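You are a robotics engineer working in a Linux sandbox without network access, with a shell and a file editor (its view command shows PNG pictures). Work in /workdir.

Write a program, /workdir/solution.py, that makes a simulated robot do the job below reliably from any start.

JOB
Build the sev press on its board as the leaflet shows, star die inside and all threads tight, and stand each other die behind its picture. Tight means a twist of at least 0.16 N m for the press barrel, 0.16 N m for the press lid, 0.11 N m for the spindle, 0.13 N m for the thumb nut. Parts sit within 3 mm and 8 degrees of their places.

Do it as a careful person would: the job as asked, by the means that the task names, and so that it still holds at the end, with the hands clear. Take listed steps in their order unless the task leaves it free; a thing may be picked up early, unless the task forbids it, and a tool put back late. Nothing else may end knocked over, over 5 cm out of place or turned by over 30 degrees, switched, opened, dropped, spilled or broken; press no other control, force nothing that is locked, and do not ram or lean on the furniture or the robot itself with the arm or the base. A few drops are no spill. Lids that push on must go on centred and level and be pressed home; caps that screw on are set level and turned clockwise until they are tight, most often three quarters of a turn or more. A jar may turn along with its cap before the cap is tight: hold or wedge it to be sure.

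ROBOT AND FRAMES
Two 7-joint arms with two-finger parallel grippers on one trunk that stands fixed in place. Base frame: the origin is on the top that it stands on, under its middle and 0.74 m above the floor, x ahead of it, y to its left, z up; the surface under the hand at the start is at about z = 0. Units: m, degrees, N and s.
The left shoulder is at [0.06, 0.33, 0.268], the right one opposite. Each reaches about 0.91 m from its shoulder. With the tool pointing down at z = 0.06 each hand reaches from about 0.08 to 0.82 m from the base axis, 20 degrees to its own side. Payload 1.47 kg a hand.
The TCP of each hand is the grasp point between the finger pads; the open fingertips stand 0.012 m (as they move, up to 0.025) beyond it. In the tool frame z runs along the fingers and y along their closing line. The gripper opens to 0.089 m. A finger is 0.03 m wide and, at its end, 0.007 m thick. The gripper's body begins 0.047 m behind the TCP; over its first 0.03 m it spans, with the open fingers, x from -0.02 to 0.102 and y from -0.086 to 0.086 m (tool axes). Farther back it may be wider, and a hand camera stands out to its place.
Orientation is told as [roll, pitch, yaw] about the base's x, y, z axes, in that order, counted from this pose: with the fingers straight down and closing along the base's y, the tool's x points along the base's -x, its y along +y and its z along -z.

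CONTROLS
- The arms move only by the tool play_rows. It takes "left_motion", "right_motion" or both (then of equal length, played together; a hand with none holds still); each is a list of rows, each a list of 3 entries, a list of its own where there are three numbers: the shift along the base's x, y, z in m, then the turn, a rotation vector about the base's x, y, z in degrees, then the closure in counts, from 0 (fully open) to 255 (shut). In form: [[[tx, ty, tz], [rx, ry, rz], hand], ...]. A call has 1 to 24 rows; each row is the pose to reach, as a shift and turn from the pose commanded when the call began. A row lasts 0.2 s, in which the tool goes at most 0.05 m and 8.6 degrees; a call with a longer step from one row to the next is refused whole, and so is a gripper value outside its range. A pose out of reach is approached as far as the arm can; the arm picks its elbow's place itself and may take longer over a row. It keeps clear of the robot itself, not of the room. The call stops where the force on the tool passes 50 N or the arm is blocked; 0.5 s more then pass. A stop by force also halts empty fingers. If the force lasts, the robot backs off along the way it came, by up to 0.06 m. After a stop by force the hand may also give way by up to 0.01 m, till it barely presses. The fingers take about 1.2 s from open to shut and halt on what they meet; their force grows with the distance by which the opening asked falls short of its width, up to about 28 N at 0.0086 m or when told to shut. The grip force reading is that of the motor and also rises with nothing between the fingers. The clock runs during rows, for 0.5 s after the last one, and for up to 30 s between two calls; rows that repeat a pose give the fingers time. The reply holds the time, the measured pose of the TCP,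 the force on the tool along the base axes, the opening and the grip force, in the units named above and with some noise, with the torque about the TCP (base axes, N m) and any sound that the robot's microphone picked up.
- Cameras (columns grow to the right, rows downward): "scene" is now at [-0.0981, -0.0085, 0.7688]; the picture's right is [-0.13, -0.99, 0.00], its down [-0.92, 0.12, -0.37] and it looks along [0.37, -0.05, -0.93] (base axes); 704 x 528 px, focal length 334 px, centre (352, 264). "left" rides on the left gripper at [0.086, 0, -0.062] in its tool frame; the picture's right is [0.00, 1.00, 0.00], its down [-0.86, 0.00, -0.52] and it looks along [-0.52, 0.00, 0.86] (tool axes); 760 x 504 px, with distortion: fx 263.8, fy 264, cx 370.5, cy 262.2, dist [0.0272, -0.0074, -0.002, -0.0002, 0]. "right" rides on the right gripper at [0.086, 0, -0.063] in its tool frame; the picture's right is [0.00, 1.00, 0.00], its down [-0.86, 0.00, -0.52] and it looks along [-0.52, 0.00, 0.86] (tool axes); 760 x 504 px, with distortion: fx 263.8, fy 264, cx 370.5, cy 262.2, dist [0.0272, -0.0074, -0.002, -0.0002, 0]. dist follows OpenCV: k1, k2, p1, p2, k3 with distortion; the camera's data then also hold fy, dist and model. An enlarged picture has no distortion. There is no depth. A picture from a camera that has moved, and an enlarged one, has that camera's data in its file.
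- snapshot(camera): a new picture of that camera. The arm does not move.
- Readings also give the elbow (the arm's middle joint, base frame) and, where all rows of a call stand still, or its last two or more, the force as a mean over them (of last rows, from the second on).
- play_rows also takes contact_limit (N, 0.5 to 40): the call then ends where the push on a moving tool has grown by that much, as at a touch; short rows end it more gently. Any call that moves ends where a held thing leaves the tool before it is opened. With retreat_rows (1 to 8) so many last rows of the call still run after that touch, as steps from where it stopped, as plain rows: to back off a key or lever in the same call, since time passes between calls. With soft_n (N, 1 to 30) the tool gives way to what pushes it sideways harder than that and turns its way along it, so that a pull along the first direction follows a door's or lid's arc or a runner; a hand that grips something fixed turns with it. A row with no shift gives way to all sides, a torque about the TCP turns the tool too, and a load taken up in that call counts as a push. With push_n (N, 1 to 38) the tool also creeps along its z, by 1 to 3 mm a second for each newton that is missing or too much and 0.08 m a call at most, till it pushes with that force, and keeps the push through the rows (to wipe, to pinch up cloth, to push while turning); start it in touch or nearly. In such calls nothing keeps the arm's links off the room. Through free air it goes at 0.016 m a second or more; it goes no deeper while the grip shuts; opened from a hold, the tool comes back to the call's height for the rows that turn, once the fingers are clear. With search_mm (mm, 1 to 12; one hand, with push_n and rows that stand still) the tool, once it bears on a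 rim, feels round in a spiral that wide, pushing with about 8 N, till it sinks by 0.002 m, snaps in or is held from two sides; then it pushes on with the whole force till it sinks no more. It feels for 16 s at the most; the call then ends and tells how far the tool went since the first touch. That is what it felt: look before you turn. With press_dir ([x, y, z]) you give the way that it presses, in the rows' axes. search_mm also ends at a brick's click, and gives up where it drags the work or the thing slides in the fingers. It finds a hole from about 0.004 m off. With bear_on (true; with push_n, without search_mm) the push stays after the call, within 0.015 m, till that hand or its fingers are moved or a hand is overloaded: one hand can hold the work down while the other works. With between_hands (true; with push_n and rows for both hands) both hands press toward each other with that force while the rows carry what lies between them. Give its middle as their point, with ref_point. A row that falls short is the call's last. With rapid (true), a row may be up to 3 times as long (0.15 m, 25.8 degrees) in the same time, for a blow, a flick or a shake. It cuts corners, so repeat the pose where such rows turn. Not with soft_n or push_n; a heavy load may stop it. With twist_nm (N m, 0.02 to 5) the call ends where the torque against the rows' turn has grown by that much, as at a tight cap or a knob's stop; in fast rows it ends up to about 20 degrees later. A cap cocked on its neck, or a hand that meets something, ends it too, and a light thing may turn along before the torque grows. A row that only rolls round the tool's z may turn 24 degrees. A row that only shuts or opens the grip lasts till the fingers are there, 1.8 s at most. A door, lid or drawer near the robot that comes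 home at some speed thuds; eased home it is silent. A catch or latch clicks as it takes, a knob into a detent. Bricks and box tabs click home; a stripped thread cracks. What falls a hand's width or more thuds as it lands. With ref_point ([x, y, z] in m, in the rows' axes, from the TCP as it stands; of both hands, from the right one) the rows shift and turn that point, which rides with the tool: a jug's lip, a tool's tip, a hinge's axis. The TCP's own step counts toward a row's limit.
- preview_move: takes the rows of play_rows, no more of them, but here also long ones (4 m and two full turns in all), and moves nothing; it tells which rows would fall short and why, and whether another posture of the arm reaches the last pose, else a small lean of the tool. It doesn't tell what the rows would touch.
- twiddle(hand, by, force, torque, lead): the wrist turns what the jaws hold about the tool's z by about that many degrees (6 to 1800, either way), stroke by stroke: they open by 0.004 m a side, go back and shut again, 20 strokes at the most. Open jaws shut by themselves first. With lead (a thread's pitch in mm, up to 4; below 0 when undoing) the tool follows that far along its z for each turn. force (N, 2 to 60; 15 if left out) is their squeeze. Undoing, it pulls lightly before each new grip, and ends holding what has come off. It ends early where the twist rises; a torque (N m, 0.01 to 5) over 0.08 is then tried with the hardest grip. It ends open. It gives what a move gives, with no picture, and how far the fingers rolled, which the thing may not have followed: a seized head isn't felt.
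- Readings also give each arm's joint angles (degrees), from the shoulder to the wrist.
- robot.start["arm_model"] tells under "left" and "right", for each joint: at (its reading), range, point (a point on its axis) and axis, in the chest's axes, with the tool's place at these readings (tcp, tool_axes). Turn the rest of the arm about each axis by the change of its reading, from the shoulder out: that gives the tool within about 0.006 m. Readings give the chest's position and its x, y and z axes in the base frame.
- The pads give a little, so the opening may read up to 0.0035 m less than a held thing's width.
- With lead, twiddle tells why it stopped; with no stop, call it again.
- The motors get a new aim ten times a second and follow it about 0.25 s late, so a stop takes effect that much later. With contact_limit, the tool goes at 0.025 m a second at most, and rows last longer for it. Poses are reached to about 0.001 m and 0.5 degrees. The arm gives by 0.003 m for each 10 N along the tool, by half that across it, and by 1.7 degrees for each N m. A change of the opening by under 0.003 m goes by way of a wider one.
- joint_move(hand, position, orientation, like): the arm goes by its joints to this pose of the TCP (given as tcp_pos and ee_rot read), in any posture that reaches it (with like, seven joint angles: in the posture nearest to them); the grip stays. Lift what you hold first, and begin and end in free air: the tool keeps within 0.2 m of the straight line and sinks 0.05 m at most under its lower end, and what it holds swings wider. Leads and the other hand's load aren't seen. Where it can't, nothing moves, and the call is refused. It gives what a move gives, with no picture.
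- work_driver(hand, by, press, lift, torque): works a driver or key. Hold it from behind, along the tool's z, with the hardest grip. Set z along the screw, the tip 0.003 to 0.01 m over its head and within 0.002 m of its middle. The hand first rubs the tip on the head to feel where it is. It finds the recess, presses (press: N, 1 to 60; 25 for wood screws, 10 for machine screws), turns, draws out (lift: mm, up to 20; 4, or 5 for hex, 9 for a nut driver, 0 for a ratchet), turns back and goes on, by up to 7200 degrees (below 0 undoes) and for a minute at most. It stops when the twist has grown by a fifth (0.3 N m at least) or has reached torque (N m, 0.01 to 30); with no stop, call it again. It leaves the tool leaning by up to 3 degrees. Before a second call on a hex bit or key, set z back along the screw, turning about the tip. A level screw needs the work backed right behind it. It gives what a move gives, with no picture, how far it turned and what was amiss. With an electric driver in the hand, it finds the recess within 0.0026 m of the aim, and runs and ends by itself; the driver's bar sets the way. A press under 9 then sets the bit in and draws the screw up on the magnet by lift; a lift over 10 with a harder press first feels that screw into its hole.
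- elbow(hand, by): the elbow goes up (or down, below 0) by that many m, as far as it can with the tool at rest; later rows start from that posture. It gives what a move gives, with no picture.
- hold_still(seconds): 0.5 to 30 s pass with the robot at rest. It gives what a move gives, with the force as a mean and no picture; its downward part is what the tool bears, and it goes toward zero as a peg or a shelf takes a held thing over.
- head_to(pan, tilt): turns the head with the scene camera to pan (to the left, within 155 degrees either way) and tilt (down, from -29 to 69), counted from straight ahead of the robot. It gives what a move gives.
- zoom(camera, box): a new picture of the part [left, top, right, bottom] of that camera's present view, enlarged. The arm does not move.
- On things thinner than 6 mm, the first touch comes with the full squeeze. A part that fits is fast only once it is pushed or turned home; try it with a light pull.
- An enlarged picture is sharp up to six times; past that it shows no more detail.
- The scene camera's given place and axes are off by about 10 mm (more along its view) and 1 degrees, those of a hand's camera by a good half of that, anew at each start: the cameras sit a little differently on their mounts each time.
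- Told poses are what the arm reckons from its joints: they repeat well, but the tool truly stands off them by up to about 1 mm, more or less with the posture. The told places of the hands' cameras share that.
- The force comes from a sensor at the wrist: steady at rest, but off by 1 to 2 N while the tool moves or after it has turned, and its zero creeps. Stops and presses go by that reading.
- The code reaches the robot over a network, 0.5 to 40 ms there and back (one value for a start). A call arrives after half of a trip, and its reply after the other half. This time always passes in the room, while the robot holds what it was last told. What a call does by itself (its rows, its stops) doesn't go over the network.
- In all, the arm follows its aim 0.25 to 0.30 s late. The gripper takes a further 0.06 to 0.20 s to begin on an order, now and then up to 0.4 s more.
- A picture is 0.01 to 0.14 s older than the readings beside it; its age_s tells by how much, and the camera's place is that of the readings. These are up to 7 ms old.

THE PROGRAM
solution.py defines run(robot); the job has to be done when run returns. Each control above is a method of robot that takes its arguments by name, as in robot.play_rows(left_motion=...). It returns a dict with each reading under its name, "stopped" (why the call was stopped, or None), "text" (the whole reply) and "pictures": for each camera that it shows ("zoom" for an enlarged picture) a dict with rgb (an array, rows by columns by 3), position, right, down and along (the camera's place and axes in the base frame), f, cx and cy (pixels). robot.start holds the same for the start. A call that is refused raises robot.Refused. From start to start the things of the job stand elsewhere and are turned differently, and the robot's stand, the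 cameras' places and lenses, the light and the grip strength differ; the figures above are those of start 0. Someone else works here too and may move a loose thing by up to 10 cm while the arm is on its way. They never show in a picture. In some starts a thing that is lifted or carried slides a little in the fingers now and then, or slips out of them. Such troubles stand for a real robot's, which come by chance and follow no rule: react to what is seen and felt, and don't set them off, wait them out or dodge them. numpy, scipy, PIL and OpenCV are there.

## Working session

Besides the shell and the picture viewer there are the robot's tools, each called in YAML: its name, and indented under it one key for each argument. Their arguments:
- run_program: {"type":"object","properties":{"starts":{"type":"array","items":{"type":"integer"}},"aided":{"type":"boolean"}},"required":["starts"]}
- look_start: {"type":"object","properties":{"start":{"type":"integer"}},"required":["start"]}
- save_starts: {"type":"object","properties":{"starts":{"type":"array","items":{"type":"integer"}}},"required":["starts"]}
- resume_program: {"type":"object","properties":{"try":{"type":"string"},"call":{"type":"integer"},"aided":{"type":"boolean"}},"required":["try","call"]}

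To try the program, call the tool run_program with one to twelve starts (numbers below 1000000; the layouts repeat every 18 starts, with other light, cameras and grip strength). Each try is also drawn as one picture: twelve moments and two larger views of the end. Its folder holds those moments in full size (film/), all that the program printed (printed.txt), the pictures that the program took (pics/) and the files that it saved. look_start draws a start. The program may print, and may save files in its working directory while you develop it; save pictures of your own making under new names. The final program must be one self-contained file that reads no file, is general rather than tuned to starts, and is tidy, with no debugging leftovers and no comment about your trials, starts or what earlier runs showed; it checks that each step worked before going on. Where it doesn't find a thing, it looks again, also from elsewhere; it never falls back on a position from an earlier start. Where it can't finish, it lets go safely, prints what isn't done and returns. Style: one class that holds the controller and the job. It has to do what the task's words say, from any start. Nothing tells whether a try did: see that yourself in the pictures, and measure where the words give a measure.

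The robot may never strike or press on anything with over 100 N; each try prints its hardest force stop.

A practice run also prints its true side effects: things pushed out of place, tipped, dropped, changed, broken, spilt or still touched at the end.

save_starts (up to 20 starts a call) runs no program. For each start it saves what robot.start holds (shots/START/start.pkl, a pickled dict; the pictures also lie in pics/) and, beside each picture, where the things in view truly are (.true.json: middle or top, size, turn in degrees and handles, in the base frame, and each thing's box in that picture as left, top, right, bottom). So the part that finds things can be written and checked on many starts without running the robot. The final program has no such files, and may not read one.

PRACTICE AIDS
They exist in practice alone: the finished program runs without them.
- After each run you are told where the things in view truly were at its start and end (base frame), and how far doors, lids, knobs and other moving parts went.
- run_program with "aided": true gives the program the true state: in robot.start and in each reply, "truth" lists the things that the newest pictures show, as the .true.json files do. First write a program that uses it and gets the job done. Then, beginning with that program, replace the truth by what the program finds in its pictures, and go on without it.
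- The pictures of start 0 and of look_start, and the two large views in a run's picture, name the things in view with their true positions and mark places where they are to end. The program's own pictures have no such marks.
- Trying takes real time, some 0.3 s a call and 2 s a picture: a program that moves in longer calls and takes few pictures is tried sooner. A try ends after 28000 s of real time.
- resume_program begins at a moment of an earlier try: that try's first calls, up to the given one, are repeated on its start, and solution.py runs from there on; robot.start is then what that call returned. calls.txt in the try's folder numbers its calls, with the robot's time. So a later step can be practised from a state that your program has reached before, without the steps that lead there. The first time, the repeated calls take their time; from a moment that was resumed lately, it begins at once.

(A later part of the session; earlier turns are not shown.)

```bash
cd /workdir; grep 'FOUND\|TRUTH star' runs/043_start79/out.txt | cut -c1-200; n=$(grep -n 'REFUSED' runs/043_start79/out.txt | head -1 | cut -d: -f1); sed -n "$((n-24)),$((n+22))p" runs/043_start79/out.txt | grep -v ways_up | cut -c1-230;  for s in 78 79 80 81 83 84 86 89; do grep 'TRUTH \(star\|piston\)' runs/043_start$s/out.txt | tail -2 | sed 's/(.*) //' | cut -c1-130 | tr '\n' ' '; echo; done
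```

```text
    TRUTH star die (237.1 -380.9 54.9 y-117.2 t-0.0,0.1) {'centre': [0.237, -0.38, 0.055], 'yaw': -118.0, 'tilt': 0, 'foot_top_z': [0.054, 0.057]}
    TRUTH star die (521.4 -575.7 496.1 y-98.1 t-60.2,23.5) {'centre': [0.521, -0.575, 0.497], 'yaw': -98.0, 'tilt': 73, 'foot_top_z': [0.462, 0.531]}
FOUND star die err [ 0.6 -0.8 -0.5] tilt 0 true 0 z2 
    TRUTH star die (329.7 36.6 64.6 y103.2 t0.2,-0.3) {'centre': [0.329, 0.037, 0.065], 'yaw': 163.0, 'tilt': 0, 'foot_top_z': [0.063, 0.066]}
    TRUTH star die (330.4 36.0 20.3 y103.2 t0.0,0.0) {'centre': [0.33, 0.036, 0.021], 'yaw': 160.0, 'tilt': 0, 'foot_top_z': [0.019, 0.022]}
FOUND piston err [-0.5 -1.4 -1. ] tilt 0 true 0 z37 
FOUND cross handle err [-0.2 -0.3 -0.5] tilt 89 true 90 z11 
FOUND thumb nut err [-0.2 -0.8 -0. ] tilt 0 true 0 z203 spindle
    TRUTH star die (330.3 35.9 20.4 y103.3 t0.1,-0.0) {'centre': [0.331, 0.036, 0.021], 'yaw': 160.0, 'tilt': 0, 'foot_top_z': [0.019, 0.022]}
  #87 t128.9 play_ r15  p[237.5, -381.0, 139.8] r[0.4, 0.1, -57.0] F[0.19, 0.1, -0.59] Tz0.01 w64.0/0.1 q[47, -32, -45, 154, 152, -53, 80]
    < hover [right (0.0 0.0 19.7 y-120.0 t-0.0,-0.0)]
    = measure v88 star die (237.7 -381.1 25.5 y-117.0 t-0.0,-0.0) -> [(237.5 -380.8 25.5 y-117.0 t-0.0,-0.0) 0.972]
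  #89 t131.2 play_ r8  p[237.1, -381.0, 54.6] r[0.4, 0.1, -57.0] F[-0.06, 0.06, -0.37] Tz0.01 w64.0/0.1 q[57, -15, -63, 158, 154, -31, 75]
    = measure v90 star die (237.5 -380.8 25.5 y-117.0 t-0.0,-0.0) -> [(237.9 -380.9 25.2 y-117.0 t0.0,-0.0) 0.981]
  #91 t132.6 play_ r4  p[238.6, -380.7, 49.6] r[-0.2, 0.0, -57.0] F[-0.17, 0.03, -0.19] Tz0.01 w64.0/0.0 q[61, -13, -67, 158, 156, -30, 73]
    > close_in right star die (0.0 0.0 19.7 y-120.0 t-0.0,-0.0) 50.8
  #92 t133.9 play_ r4 {'contact_limit': 6} p[236.8, -380.2, 45.5] r[0.1, -0.3, -57.1] F[0.1, 0.02, -0.14] Tz0.0 w64.0/0.0 q[61, -12, -67, 158, 156, -28, 74]
  #93 t135.4 play_ r2  p[236.8, -380.2, 45.6] r[0.1, -0.3, -57.1] F[0.04, 0.05, 0.15] Tz0.0 w50.3/26.7 q[61, -12, -67, 158, 156, -29, 74]
   < seize [right (0.0 0.0 19.7 y-120.0 t-0.0,-0.0)]
   = measure v94 star die (237.9 -380.9 25.2 y-117.0 t0.0,-0.0) -> [(237.3 -381.2 25.4 y-117.2 t0.0,0.1) 0.9238]
   > lift_off right star die (-0.3 -0.2 20.1 y-119.9 t-0.2,0.1)
  #95 t137.6 play_ r8  p[236.6, -380.0, 75.0] r[0.1, -0.3, -57.1] F[0.01, 0.07, -0.41] Tz-0.01 w50.3/27.6 q[52, -20, -55, 158, 152, -37, 78]
    = measure v96 star die (237.2 -381.0 55.0 y-117.2 t0.0,0.1) -> [(237.2 -381.0 55.0 y-117.2 t0.1,0.1) 0.9238]
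  < take right
    TRUTH star die (237.1 -380.9 54.9 y-117.2 t-0.0,0.1) {'centre': [0.237, -0.38, 0.055], 'yaw': -118.0, 'tilt': 0, 'foot_top_z': [0.054, 0.057]}
 < fetch right
 > install right
  > bring right
  #98 t144.8 play_ r9  p[300.6, -397.7, 349.8] r[0.1, -0.3, -57.1] F[0.2, 0.1, -0.8] Tz0.0 w50.3/27.4 q[55, -28, -46, 114, 160, -86, 71]
  #99 t146.1 joint r  p[422.3, -514.1, 384.8] r[8.6, -40.1, -45.1] F[0.0, -0.2, -0.2] Tz-0.02 w50.3/27.6 q[40, -28, -37, 116, 134, -57, 58]
  #100 t147.4 joint r  p[503.4, -567.0, 501.7] r[-39.8, -67.4, 17.6] F[0.2, -0.1, -0.2] Tz-0.04 w50.3/27.9 q[28, -29, -30, 118, 108, -30, 47]
  #101 joint_move REFUSED it found no way there; nothing moved
  #102 joint_move REFUSED it found no way there; nothing moved
  #103 joint_move REFUSED it found no way there; nothing moved
  #104 joint_move REFUSED it found no way there; nothing moved
TROUBLE star die LookupError("the right hand can't reach the place of the star die")

CHECKPOINT 104 trouble real 213
    TRUTH star die (521.4 -575.7 496.1 y-98.1 t-60.2,23.5) {'centre': [0.521, -0.575, 0.497], 'yaw': -98.0, 'tilt': 73, 'foot_top_z': [0.462, 0.531]}
> let_go
  #107 t149.6 play_ r8 {'contact_limit': 6} p[503.4, -566.3, 532.8] r[-39.8, -67.5, 17.6] F[0.03, 0.01, -0.51] Tz0.01 w50.3/27.1 q[35, -29, -34, 110, 114, -35, 38]
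 > set_down right
  #108 t152.1 joint r  p[376.6, -661.3, 571.2] r[-71.7, -43.8, 20.3] F[0.4, -0.1, -0.8] Tz-0.03 w50.3/27.5 q[22, -29, -27, 113, 96, -56, 32]
  #109 t153.5 joint r  p[453.5, -630.1, 656.6] r[-94.3, -24.9, 56.1] F[0.3, -0.2, 0.0] Tz-0.02 w50.3/27.6 q[13, -30, -22, 116, 76, -29, 26]
  #110 t154.6 joint r  p[478.9, -586.3, 695.2] r[-97.7, 4.2, 65.7] F[0.4, 0.0, 0.0] Tz-0.03 w50.3/27.4 q[4, -31, -17, 118, 56, -14, 20]
  #111 t155.9 joint r  p[539.5, -479.0, 642.8] r[-85.4, 4.8, 94.3] F[0.5, 0.1, 0.0] Tz-0.01 w50.3/26.9 q[5, -31, -18, 118, 57, 15, 19]
  #112 t157.3 joint r  p[504.0, -416.0, 495.7] r[-43.7, 25.4, 130.6] F[0.1, 0.2, 0.3] Tz-0.01 w50.3/27.3 q[-10, -32, -9, 122, 28, 50, 10]
  #113 t158.8 joint r  p[340.7, -460.2, 349.8] r[0.2, -0.1, 155.0] F[-0.1, -0.2, -0.1] Tz0.0 w50.3/27.0 q[-24, -32, 0, 126, 0, 86, 0]
  #115 t163.0 play_ r18  p[438.8, -438.9, 65.2] r[0.0, -0.1, 162.2] F[0.24, -0.23, -0.35] Tz0.01 w50.3/27.7 q[-19, 3, 3, 144, 0, 33, 2]
  #116 t165.9 play_ r12 {'contact_limit': 3} p[439.4, -439.6, 23.0] r[0.0, -0.1, 162.2] F[0.07, 0.11, -0.32] Tz-0.01 w50.3/27.5 q[-19, 10, 3, 145, -1, 25, 2]
  #117 t167.2 play_ r2  p[439.4, -439.6, 23.0] r[0.0, -0.1, 162.2] F[0.06, 0.16, -0.05] Tz-0.01 w62.5/0.1 q[-19, 10, 3, 145, -1, 25, 2]
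  #118 t170.0 play_ r11  p[440.5, -439.5, 93.5] r[0.0, -0.1, 162.2] F[-0.11, 0.05, -0.19] Tz-0.01 w62.5/0.2 q[-19, -1, 3, 143, 0, 38, 2]
    TRUTH star die {'centre': [0.221, 0.036, 0.021], 'yaw': -36.0, 'tilt': 0, 'foot_top_z': [0.019, 0.022]}     TRUTH piston {'centre': [0.222, 0.035, 0.059], 'yaw': 102.0, 'tilt': 0, 'foot_top_z': [0.022, 0.095]} 
    TRUTH star die {'centre': [0.331, 0.036, 0.021], 'yaw': 160.0, 'tilt': 0, 'foot_top_z': [0.019, 0.022]}     TRUTH piston {'centre': [0.331, 0.037, 0.059], 'yaw': 1.0, 'tilt': 0, 'foot_top_z': [0.022, 0.095]} 
    TRUTH star die {'centre': [0.352, -0.09, 0.021], 'yaw': -175.0, 'tilt': 0, 'foot_top_z': [0.019, 0.022]}     TRUTH piston {'centre': [0.352, -0.09, 0.059], 'yaw': 98.0, 'tilt': 0, 'foot_top_z': [0.022, 0.095]} 
    TRUTH star die {'centre': [0.338, 0.136, 0.021], 'yaw': 3.0, 'tilt': 0, 'foot_top_z': [0.019, 0.022]}     TRUTH piston {'centre': [0.338, 0.135, 0.059], 'yaw': 140.0, 'tilt': 0, 'foot_top_z': [0.022, 0.095]} 
    TRUTH star die {'centre': [0.315, 0.142, 0.021], 'yaw': -63.0, 'tilt': 0, 'foot_top_z': [0.019, 0.022]}     TRUTH piston {'centre': [0.313, 0.142, 0.059], 'yaw': -23.0, 'tilt': 0, 'foot_top_z': [0.022, 0.095]} 
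    TRUTH star die {'centre': [0.336, 0.038, 0.021], 'yaw': 178.0, 'tilt': 0, 'foot_top_z': [0.019, 0.022]}     TRUTH piston {'centre': [0.338, 0.038, 0.059], 'yaw': 1.0, 'tilt': 0, 'foot_top_z': [0.022, 0.095]} 
    TRUTH star die {'centre': [0.259, -0.071, 0.021], 'yaw': 105.0, 'tilt': 0, 'foot_top_z': [0.019, 0.022]}     TRUTH piston {'centre': [0.259, -0.073, 0.059], 'yaw': -77.0, 'tilt': 0, 'foot_top_z': [0.022, 0.095]} 
    TRUTH star die {'centre': [0.238, 0.083, 0.021], 'yaw': 88.0, 'tilt': 0, 'foot_top_z': [0.019, 0.022]}     TRUTH piston {'centre': [0.24, 0.083, 0.059], 'yaw': -74.0, 'tilt': 0, 'foot_top_z': [0.022, 0.095]} 
```

```bash
cd /workdir; cat solution.py; wc -l src/*.py; cat dev/build.sh
```

```text
import sys; sys.path.insert(0,'/workdir/dev')
from star import run
    72 src/a_geometry.py
   238 src/b_models.py
   358 src/c_vision.py
    62 src/d_arm.py
   671 src/e_controller.py
   726 src/f_job.py
  2127 total
#!/bin/bash
cat /workdir/src/*.py > /workdir/dev/job.py
```

```bash
cd /workdir; cat src/e_controller.py
```

```text
# ---------------------------------------------------------------- the job

HANDS = ("left", "right")
SIDE = {"left": 1, "right": -1}
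OTHER = {"left": "right", "right": "left"}
WRIST = np.array([-0.076, 0, -0.247])
COLUMNS = [tube(radius, z, x=60, y=y) for y in (330, -330) for radius, z in ((45, (0, 335)), (66, (0, 25)))]
MAST = [tube(58, (0, 47)), box((-133, 72), (-25, 25), (85, 107)), *placed(shift(x=0.022) @ turn("y", -15), [tube(22, (100, 800))])]
TABLE = box((-200, 900), (-900, 900), (-30, 0))
LOOSE = ("cross handle", "press barrel", "die ring", "press lid", "piston", "thumb nut")
FIXTURES = ("board", "leaflet", "die holder", "parts holder")
PRESS = ("die ring", "star die", "press barrel", "piston", "press lid", "spindle", "cross handle", "thumb nut")
STEEL = ("piston", "spindle")
WOODEN = ("board", "die holder", "parts holder")
DIES = SPARE_DIES + ("star die",)
DROPPED_IN = ("star die", "piston")
REVERSIBLE = DIES + ("cross handle",)
SLENDER = SPARE_DIES + ("spindle",)
PASSABLE = SLENDER + ("die ring", "press lid", "cross handle")
LEANS = np.array([-turn("xy", (roll, lean))[2, :3] for roll in range(-45, 46, 15) for lean in range(-45, 91, 5)])
LEVELS = np.array([0, 12, 18, 24]) * MM
SHUT = 255
HIGH = 0.35
CLOSE = 0.27
FOUND = 0.55
CLEAR = {"leaflet": 0.4, "press lid": 0.65, "thumb nut": 0.62}
RESTING = slack_of((4, 4, 0.6), (0.03, 0.03, 4))

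# How a part is held: the fingertips' height over its origin, its width there, the opening to come
# with and the opening to let go with (mm), and the step between the tool's possible yaws on it.
Grip = collections.namedtuple("Grip", "tips width coming leaving step")
GRIPS = {
    "die ring": Grip(8.8, 59, 74, 68, 60), "star die": Grip(-2.8, 50.8, 64, 60, 30),
    "press barrel": Grip(62, 52, 68, 64, 30), "piston": Grip(62, 14, 40, 24, 30),
    "press lid": Grip(3, 60, 74, 70, 30), "spindle": Grip(67, 22, 44, 34, 30),
    "cross handle": Grip(4.5, 22, 44, 32, 180), "thumb nut": Grip(7.5, 25, 40, 35, 30),
    "die holder": Grip(7, 70, 86, 84, 180), **dict.fromkeys(SPARE_DIES, Grip(0, 3, 20, 14, 180))}

# Where a part that has fallen can be gripped: the spot between the pads, which close along its y, the part's width
# there, how far the fingertips stop short of it (mm) and the step between the possible turns about its z (0: any).
Hold = collections.namedtuple("Hold", "spot width short step")
ON_EDGE = turn("x", 90)
HOLDS = {
    "die ring": [Hold(shift(z=0.01), 59, 0, 60)], "press lid": [Hold(shift(z=0.008), 60, 0, 0)],
    "press barrel": [Hold(shift(z=z), 52, 0, 0) for z in (0.03, 0.065)],
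    "piston": [Hold(shift(z=z), 14, 0, 0) for z in (0.035, 0.055)],
    "spindle": [Hold(shift(z=0.045), 9.6, 0, 0), Hold(shift(z=0.03), 9.6, 0, 0), Hold(shift(z=0.076), 21.2, 0, 0)],
    "thumb nut": [Hold(shift(z=0.008), 25, 0, 0), Hold(shift(z=0.0098) @ ON_EDGE, 19.6, 0, 180)],
    "cross handle": [Hold(shift(x=x, z=0.008) @ side, width, 0, 180)
                     for x in (-0.046, 0, 0.046) for side, width in ((np.eye(4), 22), (ON_EDGE, 14.8 if x else 7.7))],
    **dict.fromkeys(DIES, [Hold(turn("z", 90), 50.8, 0, 0), Hold(ON_EDGE, 3, 14, 180)])}

# Where a part goes: its mate, its seat's height on that, how far over the seat it begins to enter
# and how far over it the hand sets it (mm), and the step between its possible yaws there.
Seat = collections.namedtuple("Seat", "mate height entry rest step")
SEATS = {
    "die ring": Seat("board", 16, 8, 0, 60), "star die": Seat("die ring", 4.5, 18.5, 18, 30),
    "press barrel": Seat("die ring", 6, 14, 6.2, 30), "piston": Seat("press barrel", 0, 95, 34.5, 30),
    "press lid": Seat("press barrel", 83, 12, 6, 30), "spindle": Seat("press lid", -8, 36, 16.3, 90),
    "cross handle": Seat("spindle", 78, 18, 0, 90), "thumb nut": Seat("spindle", 90, 10, 6.3, 30),
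    **dict.fromkeys(SPARE_DIES, Seat("board", 35.3, 14.5, 0, 180))}

# A thread's pitch (mm), the twist that counts as tight and the twist to aim for (N m).
Thread = collections.namedtuple("Thread", "pitch tight goal")
THREADS = {"press barrel": Thread(2, 0.16, 0.23), "press lid": Thread(2, 0.16, 0.22),
           "spindle": Thread(4, 0.11, 0.17), "thumb nut": Thread(1, 0.13, 0.18)}


def from_shoulder(hand, point):
    return (point - [0.06, SIDE[hand] * 0.33, 0]) * [1, 1, 0]


def easy_yaw(hand, point):
    """The tool's yaw at which the last joint is in the middle of its range."""
    x, y, _ = from_shoulder(hand, point)
    return np.degrees(np.arctan2(y, x)) + 180


def clear_of_shoulder(hand, point):
    """The point, moved outward if it is too close to the shoulder for the hand to pass its height."""
    out = from_shoulder(hand, point)
    return point + out * max(0, 0.21 / np.linalg.norm(out) - 1)


def turned_over(name, at):
    return at @ pose(MODELS[name]["middle"]) @ turn("x", 180) @ pose(-MODELS[name]["middle"])


class SevPress:
    """The controller of the two arms and the job that it does."""

    def __init__(self, robot):
        self.robot = robot
        self.readings = dict(robot.start)
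        self.bias = {hand: np.zeros(3) for hand in HANDS}
        self.arms = {hand: self.arm_model(hand) for hand in HANDS}
        self.aim = {hand: self.tool(hand) for hand in HANDS}
        self.closure = dict.fromkeys(HANDS, 0)
        self.width = dict.fromkeys(HANDS, 0)
        self.dead_ends = {hand: [] for hand in HANDS}
        self.lens = {name: dict(f=p["f"], centre=np.array([p["cx"], p["cy"]]), size=np.array(p["rgb"].shape[1::-1]))
                     for name, p in robot.start["pictures"].items()}
        self.mount = {hand: inverse(self.tool(hand)) @ told_camera(robot.start["pictures"][hand]) for hand in HANDS}
        self.head = told_camera(robot.start["pictures"]["scene"])
        self.correction = {name: np.eye(4) for name in self.lens}
        self.body = COLUMNS + placed(turn("z", robot.start["head pan, tilt"][0]), MAST)
        self.table = None
        self.walls = []
        self.things = {}
        self.held = {}
        self.calibrated = False
        self.carrier = {}
        self.home = {}
        self.last_seen = {}
        self.blocked = []
        self.slots = {}
        self.built = []

    # ---- readings

    def call(self, control, **arguments):
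        reply = getattr(self.robot, control)(**arguments)
        self.readings.update(reply)
        return reply

    def arm_model(self, hand):
        told = self.readings["arm_model"][hand]
        arm = {key: np.array(told[key], float) for key in ("point", "axis", "at", "range")}
        arm["axis"] /= np.linalg.norm(arm["axis"], axis=1)[:, None]
        arm["tool"] = pose(told["tcp"], Rotation.from_matrix(np.array(told["tool_axes"]).T).as_matrix())
        arm["chest"] = pose(self.readings["chest position"])
        return arm

    def tool(self, hand):
        """The tool's pose, less the small offset between its reading and the told places of its camera."""
        place = self.readings[hand + "_tcp_pos"] + self.bias[hand]
        return pose(place) @ turn("xyz", self.readings[hand + "_ee_rot"]) @ turn("y", 180)

    def angles(self, hand):
        return np.array(self.readings[hand + "_joint angles"])

    def opening(self, hand):
        return self.readings[hand + "_grip_width"]

    def grips(self, hand):
        """Whether the fingers stand as they should on what they were shut on, or have been opened."""
        return self.closure[hand] < SHUT or abs(self.opening(hand) - self.width[hand]) < min(0.005, 0.6 * self.width[hand])

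    def feel_load(self, hand):
        if hand in self.held:
            name, within = self.held[hand]
            if not self.grips(hand):
                raise LookupError(f"the {name} slipped out of the fingers")
            self.last_seen[name] = self.tool(hand) @ within

    def place(self, name, at):
        """Notes a thing's new pose; what it carries goes with it."""
        for rider in [rider for rider, carrier in self.carrier.items() if carrier == name]:
            self.place(rider, at @ inverse(self.things[name]) @ self.things[rider])
        self.things[name] = at

    def forget(self, name):
        """Notes that a part no longer stands where it did."""
        self.last_seen[name] = self.things.pop(name)
        self.carrier.pop(name, None)

    def solids(self, without=()):
        """The robot's own columns and all things that stand somewhere."""
        return self.body + [solid for name, at in self.things.items() if name not in without
                            for solid in placed(at, MODELS[name]["solids"])]

    def on_table(self, points, margin=0.0):
        return ((points[..., :2] > self.table[0] + margin) & (points[..., :2] < self.table[1] - margin)).all(-1)

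    def at_hand(self, point):
        """Whether a point is over the table and not among the robot's own columns."""
        return self.on_table(point) and point[0] > 0 and distance(self.body, point) > 0.02

    def obstacles(self, hand, without=()):
        """The solids in a hand's way, with the other hand if that holds something out."""
        other = OTHER[hand]
        busy = hand_solids(self.opening(other)) + [CAMERA_SOLID] if other in self.held else []
        return self.solids(without) + self.walls + placed(self.tool(other), busy)

    # ---- moving

    def play(self, hand, poses, **options):
        """Plays these poses as rows, and gives the reason if it was stopped on the way."""
        for first in range(0, len(poses), 24):
            part = poses[first:first + 24]
            reply = self.call("play_rows", **{hand + "_motion": as_rows(self.aim[hand], part, self.closure[hand])}, **options)
            self.aim[hand] = self.tool(hand) if reply["stopped"] or "push_n" in options else part[-1]
            self.feel_load(hand)
            if reply["stopped"]:
                return reply["stopped"]
            if "out of reach" in reply["text"] and np.linalg.norm((self.tool(hand) - part[-1])[:3, 3]) > 0.004:
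                self.aim[hand] = self.tool(hand)
                self.dead_ends[hand].append((part[-1][:3, 3], self.angles(hand)[5]))
                raise LookupError(f"the {hand} arm fell short")
        return None

    def move(self, hand, *waypoints, length=0.035, rest=2, **options):
        poses = along(self.aim[hand], list(waypoints), length, 8.4)
        return self.play(hand, poses + poses[-1:] * rest, **options)

    def steer(self, hand, target, length=0.005, **options):
        """Moves on to a target, making up for how far the arm now lags behind its aim."""
        return self.move(hand, nudged(target, step_between(self.tool(hand), self.aim[hand])), length=length, rest=3, **options)

    def lift(self, hand, height, length=0.02):
        return self.move(hand, shift(z=height) @ self.aim[hand], length=length)

    def grip(self, hand, opening):
        self.closure[hand] = int(np.clip(round(SHUT * (1 - opening / 0.0893)), 0, SHUT))
        self.play(hand, [self.aim[hand]] * 2)

    def shut(self, hand, width):
        """Shuts the fingers. Tells whether they met something of this width."""
        self.width[hand] = width * MM
        self.grip(hand, 0)
        return self.grips(hand)

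    def hand_skin(self, hand, opening, bare=False):
        """Points on the hand and on what it holds, in the tool's frame."""
        points = [skin_of(solid, 0.014) for solid in hand_solids(opening) + [CAMERA_SOLID]]
        if hand in self.held and not bare:
            name, at = self.held[hand]
            points.append(carry(at, MODELS[name]["skin"]))
        return np.vstack(points)

    @staticmethod
    def clearance(skin, poses, solids):
        points = np.vstack([carry(p, skin) for p in poses])
        hubs = np.array([carry(p, skin.mean(0)) for p in poses])
        reach = np.linalg.norm(skin - skin.mean(0), axis=1).max() + 0.03
        return min(0.03, distance([s for s in solids if distance([s], hubs).min() < reach], points).min())

    def follow(self, hand, angles, waypoints):
        """The joint angles at the end of these waypoints, or None if the arm can't go through them."""
        arm, tall = self.arms[hand], self.walls + placed(self.things.get("leaflet", shift(z=-9)), MODELS["leaflet"]["solids"])
        needed = np.minimum([5, 3, 5, 3, 5, 5, 12], joint_room(arm, angles) - 1)
        for p in along(arm_chain(arm, angles)[0], waypoints, 0.04, 20):
            angles = arm_solve(arm, p, angles)
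            if angles is None or (joint_room(arm, angles) < needed).any() or angles[3] < 25:
                return None
            if any(np.linalg.norm(p[:3, 3] - place) < 0.03 and angles[5] * bend > 0 for place, bend in self.dead_ends[hand]):
                return None
            joints = arm_chain(arm, angles)[1]
            links = np.vstack([segment_points(joints[3], joints[4], 6), joints[6], carry(p, WRIST * UP)])
            if distance(tall if p[2, 2] < -0.9 else self.solids() + self.walls + [TABLE], links).min() < 0.06:
                return None
        return angles

    def in_reach(self, hand, waypoints):
        rows = as_rows(self.aim[hand], along(self.aim[hand], waypoints, 0.3, 90)[:24], self.closure[hand])
        return "every row is in reach" in self.call("preview_move", **{hand + "_motion": rows})["text"]

    def route(self, hand, opening, start, angles, target, then):
        """Waypoints (up, across, down) to the target, clear of all things, from which the arm can
        go on through the poses `then`; None if there are none."""
        skin, solids = self.hand_skin(hand, opening), self.obstacles(hand) + [TABLE]
        spin_step = step_between(start, target)[3:]
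        angle = np.linalg.norm(spin_step)
        if np.linalg.norm(target[:2, 3] - start[:2, 3]) < 0.01 and angle < 0.1:
            return [target] if self.follow(hand, angles, [target, *then]) is not None else None
        spins = [spin_step] + ([spin_step * (1 - 2 * np.pi / angle)] if abs(spin_step[2]) > max(0.5, 0.8 * angle) else [])
        far, fall = np.linalg.norm(from_shoulder(hand, target[:3, 3])) > 0.5, start[2, 3] - target[2, 3]
        for detour, slope, spin_step in itertools.product((0, 0.12), (0, fall) if far and fall > 0.03 else (0,), spins):
            for extra in (0, 0.025, 0.05, 0.08, 0.12, 0.17, 0.23, 0.3):
                height = max(start[2, 3], target[2, 3]) + extra
                a, b = np.r_[start[:2, 3], height], np.r_[target[:2, 3], height - slope]
                before, after = [], [target]
                if height > 0.2:
                    a, b = clear_of_shoulder(hand, a), clear_of_shoulder(hand, b)
                    before = [pose(np.r_[p[:2], max(0.2, start[2, 3])], start[:3, :3]) for p in (start[:, 3], a)]
                    after = [pose(np.r_[p[:2], np.clip(0.2, target[2, 3], b[2])], target[:3, :3]) for p in (b, target[:, 3])] + after
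                across = [nudged(pose(a + (b - a) * k + [detour * np.sin(np.pi * k), 0, 0], start[:3, :3]),
                                 np.r_[0, 0, 0, spin_step * k]) for k in np.linspace(0, 1, 5)]
< truncated lines 279-439 >
...tool(hand)
            view["hands"] += placed(tool, hand_solids(self.opening(hand)))
        return view

    def occluders(self, view, name):
        solids = self.solids(without=[name]) + view["hands"]
        for hand, (held, at) in self.held.items():
            if held != name:
                solids += placed(view.get("tool", self.tool(hand)) @ at, MODELS[held]["solids"])
        return solids

    def measure(self, view, name, guess, reach, swing=0, slack=RESTING, plane=np.eye(3)):
        """Fits a thing near a guessed pose. Gives the pose and the share of its edges that were seen."""
        shape, others = MODELS[name], self.occluders(view, name)
        at, share = guess, 0
        for searched in (False, True):
            edges = visible_edges(view, shape, at, others)
            if len(edges) < 20:
                return guess, 0
            if searched:
                at, share = fit_edges([(view, edges)], at, at, slack)
            else:
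                at = search_edges(view, edges, at, reach, swing, plane)
        return at, share

    def painted(self, view, name, size):
        """Marks in a view where a fallen part may show: 1 for metal like its own where no known
        thing is, 0.5 where a known thing may be the cause or may hide it, else 0."""
        tones, brush = colours(view), np.ones((1 + 2 * round(0.0025 / size),) * 2, np.uint8)
        joints = [arm_chain(self.arms[hand], self.angles(hand))[1] for hand in HANDS]
        arms = [rod(arm[k], arm[k + 1], 0.075) for arm in joints for k in (1, 3)]
        pictures = placed(self.things["board"], [tube(19, (23, 25), x=x, y=y) for x, y in PICTURES])
        leaflet = placed(self.things["leaflet"], [box((-225, 225), (-110, 100), (0, 6))])
        board, known, hidden = (cv2.dilate(silhouette(view, solids), brush) for solids in (
            placed(self.things["board"], MODELS["board"]["solids"]), self.solids(without=[name, *WOODEN]) + pictures + leaflet, view["hands"] + arms))
        if name in STEEL:
            sheen = np.median(tones["light"][board > 0]) + 0.3 if board.any() else 0
            metal = np.maximum(tones["white"], tones["grey"] * ((board == 0) | (tones["light"] > sheen)))
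        else:
            metal = np.maximum(tones["shiny"], tones["red"] * (1 - board) * (name == "cross handle"))
        metal = cv2.morphologyEx(cv2.morphologyEx((metal > 0.6).astype(np.uint8), cv2.MORPH_OPEN, np.ones((3, 3))), cv2.MORPH_CLOSE, brush)
        view["paint"] = np.where(hidden, 0.5, metal * (1 - 0.5 * known)).astype(np.float32)
        view["others"] = self.occluders(view, name)
        return view

    def strays(self, view, name):
        """The places where a view shows something unexplained that might be this part."""
        size = pixel_size(view, on_level(view, np.array([view["rgb"].shape[1::-1]]) / 2, 0)[0])
        metal, found = (self.painted(view, name, size)["paint"] > 0.75).astype(np.uint8), []
        for contour in cv2.findContours(metal, cv2.RETR_EXTERNAL, cv2.CHAIN_APPROX_NONE)[0]:
            point = on_level(view, contour[:, 0], 0.015).mean(0)
            area = cv2.contourArea(contour) * (pixel_size(view, point) / MODELS[name]["radius"]) ** 2
            if 0.04 < area < 8:
                found.append(point)
        return found

    def search(self, views, names, near=None):
        """Finds these things in the views, the clearest first; near limits it to (point, radius)."""
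        found = []
        for name, view in itertools.product(names, views):
            shape = MODELS[name]
            centre, radius = near or ((0.3, 0, 0), 0.7)
            spots = square_grid(radius, np.clip(shape["radius"] / 8, 0.004, 0.01)) + np.r_[centre[:2], 0]
            match = detect(view, shape, [(np.eye(4), shape["period"])], spots[self.on_table(spots)], self.occluders(view, name),
                           1.5 if self.calibrated else 8)
            if match and match[0] > CLEAR.get(name, 0.5):
                found.append((*match, name))
        for merit, at, name in sorted(found, key=lambda item: -item[0]):
            if name not in self.things and distance(self.solids(), carry(at, MODELS[name]["skin"] * 0.8) + 2 * MM * UP).min() > 0:
                self.things[name] = at

    def overviews(self, whole=False):
        """Lots of views that cover the table: from the head and the parked hands, then from elsewhere."""
        for hand in HANDS:
            self.park(hand)
        views = [self.look("scene", np.array([0.3, y, 0]), 0.32) for y in (0.25, -0.25)] + ([self.look("scene")] if whole else [])
        yield views + [self.look(hand, np.array([0.25, SIDE[hand] * 0.4, 0]), 0.2) for hand in HANDS]
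        for (x, y, yaw), hand in itertools.product(((0.25, 0.12, 180), (0.4, 0.25, 90), (0.2, 0.55, 270), (0.42, 0.45, 0)), HANDS):
            if self.travel([(hand, pointing_down((x, SIDE[hand] * y, 0.32), SIDE[hand] * yaw), [])]) is not None:
                yield [self.look(hand, part=(0.12, 0, 0.88, 0.76))]

    def measure_table(self):
        """Learns where the table ends: there is a wall behind it and other people's work at its sides."""
        for hand in HANDS:
            self.park(hand)
        self.table = table_bounds(self.look("scene"))
        (_, right), (far, left) = self.table / MM
        self.walls = [box((far, far + 100), (-1200, 1200), (0, 900))] + [
            box((-200, far), (y + side * 120, y + side * 500), (0, 250)) for y, side in ((left, 1), (right, -1))]

    def survey(self, names):
        """Looks over the table for these things."""
        for name in names:
            self.things.pop(name, None)
        for views in self.overviews("leaflet" in names):
            for _ in range(2):
                self.search(views, [name for name in names if name not in self.things])
            if all(name in self.things for name in names):
                return
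        raise RuntimeError("can't find the " + ", ".join(name for name in names if name not in self.things))

    def views_around(self, point, radius):
        """Takes a hand to three sides of a point, and gives a view of what lies within radius of it from each."""
        sides, last = [], None
        for _ in range(3):
            options = [(self.strain(hand, tool) / 2 + 15 * (back + extra) + 2 * (hand != last) + 4 * (apart < 75), hand, tool, [])
                       for hand in HANDS for back in (0, 0.08, 0.16) for extra in (0, 0.1) for yaw in range(0, 360, 30)
                       for tool in [pointing_down(point + (0.07 + radius + extra) * UP, yaw) @ shift(x=back)]
                       for apart in [min((abs(wrap(yaw - side)) for side in sides), default=180)]
                       if apart > 40 and np.linalg.norm(from_shoulder(hand, tool[:3, 3])) > CLOSE]
            chosen = self.travel_cheaply(options, 0.08)
            if chosen:
                last = chosen[1]
                sides.append(tool_yaw(chosen[2]))
                yield self.look(last, point, radius)

    def haunts(self, name):
        """The places into which a part may fall as if it had been put there, each as (carrier, pose)."""
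        raised = shift(z=SEATS[name].rest * MM * (name in THREADS))
        haunts = [(SEATS[name].mate, raised @ seat) for seat, _ in self.seats(name)[:2]]
        return [(carrier, self.things[carrier] @ at) for carrier, at in haunts + self.home.get(name, [])]

    def examine(self, name, point, radius):
        """Looks for a fallen part within radius of a point. Gives the merit and the pose of its best
        match, and the middle of the strange metal there."""
        shape = MODELS[name]
        views = [self.painted(view, name, pixel_size(view, point)) for view in self.views_around(point, radius)]
        if len(views) < 2:
            return 0, None, None
        rough = [coarser(view, point, shape["radius"] / 55) for view in views]
        centre = metal_centre(rough, shape, point, radius)
        guesses = [at for _, at in self.haunts(name) if np.linalg.norm(at[:3, 3] - point) < radius]
        guesses += [] if centre is None else [fit_lying(rough, shape, at, ((7, 5, 4), (4, 3, 2))) for at in lying_poses(rough, shape, centre)]

        def merit(at):
            slotted = ["board", "die holder"] if name in DIES and abs(at[2, 2]) < 0.4 else []
            sunk = distance(self.solids(without=[name, *slotted]) + [TABLE], carry(at, shape["core"])).min() < -0.003
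            return 0 if sunk else np.mean([lying_merit(view, shape, at, 0.5 if name in STEEL else 2) for view in rough])

        fits = [fit_lying(views, shape, at, ((5, 4, 3, 2), (2, 1.6, 1.6))) for at in sorted(guesses, key=merit)[-4:]]
        return *max([(merit(at), at) for at in fits], key=lambda match: match[0], default=(0, None)), centre

    def hunt(self, name):
        """Finds a part that has fallen, wherever and however it lies."""
        shape = MODELS[name]
        near = carry(self.last_seen[name], shape["middle"]) * [1, 1, 0]
        tight, column = shape["radius"] + 0.025, near + np.arange(0, 0.22, 0.01)[:, None] * UP
        top = column[distance(self.solids(without=["leaflet"]), column) < 0.04, 2].max(initial=0.03)
        haunts = [(carry(at, shape["middle"]), tight) for _, at in self.haunts(name)]
        places = [place for place in haunts if np.linalg.norm((place[0] - near)[:2]) < 0.04] + [(near + top / 2 * UP, 0.08 + top / 3)]
        tried, best, sure = [], (0, None), 0.3 if name in STEEL else 0.45
        for number, views in enumerate(itertools.chain([[]], self.overviews())):
            points = sorted((point for view in views for point in self.strays(view, name)), key=lambda point: np.linalg.norm(point - near))
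            places += [(point, tight + 0.01) for point in points if self.at_hand(point)][:4] + (haunts if number else [])
            while places and best[0] < sure and len(tried) < 18:
                point, radius = places.pop(0)
                if all(np.linalg.norm(point - other) > 0.02 or radius < wide - 0.02 for other, wide in tried):
                    tried.append((point, radius))
                    merit, at, centre = self.examine(name, point, radius)
                    best = max(best, (merit, at), key=lambda match: match[0])
                    places[:0] = [(centre, tight)] if centre is not None and self.at_hand(centre) else []
            if best[0] >= sure or (number and best[0] > 0.75 * sure and np.linalg.norm(best[1][:3, 3] - near) < 0.2):
                return self.settle(name, best[1])
        raise RuntimeError(f"can't find the {name}")

    def settle(self, name, at):
        """Notes how a fallen part lies; exactly so, where it lies level or has fallen into its holder or its seat.
        The barrel's ends look alike, so it is taken to point as nearly as it did before."""
        shape = MODELS[name]
        if shape["tilts"] == 90 and at[:3, 2] @ (UP if name in REVERSIBLE else self.last_seen[name][:3, 2]) < 0:
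            at = turned_over(name, at)
        if abs(at[2, 2]) > 0.995:
            at = pose(carry(at, shape["middle"])) @ turn("z", yaw_of(at)) @ turn("x", 180 * (at[2, 2] < 0)) @ pose(-shape["middle"])
            gap = min(LEVELS - carry(at, shape["skin"])[:, 2].min(), key=abs)
            at = shift(z=gap * (abs(gap) < 0.003)) @ at
        self.things[name] = at
        for carrier, haunt in sorted(self.haunts(name), key=lambda haunt: abs(haunt[1][:3, 0] @ at[:3, 0])):
            if np.linalg.norm((at - haunt)[:3, 3]) < 0.004 and abs(at[:3, 2] @ haunt[:3, 2]) > 0.99:
                self.things[name], self.carrier[name] = haunt, carrier

    def adjust(self, views, board_slack):
        """Corrects a camera's place on its mount, and the board's pose, by views of the board."""
        camera, board, sightings, nearer = views[0]["name"], self.things["board"], [], 0
        for view in views:
            loose, toward = slack_of((20, 20, 20), (2, 2, 3)), view["camera"][:3, 3] - board[:3, 3]
            for nearer in sorted(np.linspace(-0.09, 0.09, 7), key=lambda step, last=nearer: abs(step - last)):
                at, _ = self.measure(view, "board", pose(toward * nearer) @ board, 0.035, 5, loose)
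                at, share = self.measure(view, "board", at, 0.002, 0, loose)
                if share > 0.8:
                    break
            if share > 0.7:
                edges = moved(at, visible_edges(view, MODELS["board"], at, self.occluders(view, "board")))
                spread = np.linalg.inv(edge_equations(view, edges, at[:3, 3], 2)[0]) + slack_of([0.25] * 3, [0.04] * 3)
                sightings.append((view["told"], inverse(view["camera"]) @ at, np.linalg.inv(np.linalg.cholesky(spread))))
        if len(sightings) < min(len(views), 3):
            return False

        def misses(x):
            return np.concatenate([weight @ step_between(nudged(board, x[6:]), told @ nudged(np.eye(4), x[:6]) @ seen)
                                   for told, seen, weight in sightings]
                                  + [x[:6] / ([0.01] * 3 + [0.02] * 3), x[6:] / np.sqrt(np.diag(board_slack))])

        result = least_squares(misses, np.zeros(12), x_scale=0.001)
        if np.abs(result.fun).max() > 6:
            return False
        self.correction[camera] = nudged(np.eye(4), result.x[:6])
        self.things["board"] = nudged(board, result.x[6:])
        return True

    def calibrate(self, hand):
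        """Views the board from three sides to learn where the hand's camera truly sits."""
        for _ in range(3):
            board = self.things["board"]
            self.things["board"] = shift(*board[:2, 3]) @ turn("z", yaw_of(board))
            middle, views, used = np.r_[board[:2, 3], 0.024], [], []
            for wish in (-90, 0, 90):
                yaws = sorted(range(-150, 151, 30), key=lambda yaw: abs(yaw - wish))
                yaws = [yaw for yaw in yaws if all(abs(wrap(yaw - other)) >= 60 for other in used)]
                targets = [pointing_down(middle + 0.17 * UP, easy_yaw(hand, middle) + yaw) @ shift(x=0.04) for yaw in yaws]
                number = self.travel([(hand, target, []) for target in targets])
                if number is not None:
                    views.append(self.look(hand, middle, 0.13))
                    used.append(yaws[number])
            if len(views) == 3 and self.adjust(views, slack_of((30, 30, 0.01), (0.01, 0.01, 5))):
                rows = np.vstack([np.c_[view["read"][:3, :3], np.eye(3, 2)] for view in views])
                gaps = np.concatenate([(view["told"] - view["read"])[:3, 3] for view in views])
                offsets = np.linalg.lstsq(rows, gaps, rcond=None)[0]
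                axes = Rotation.from_matrix([(inverse(view["read"]) @ view["told"])[:3, :3] for view in views]).mean()
                self.mount[hand] = pose(offsets[:3], axes.as_matrix())
                self.bias[hand][:2] += offsets[3:]
                return
            self.survey(["board"])
        raise RuntimeError(f"can't calibrate the {hand} camera")
```

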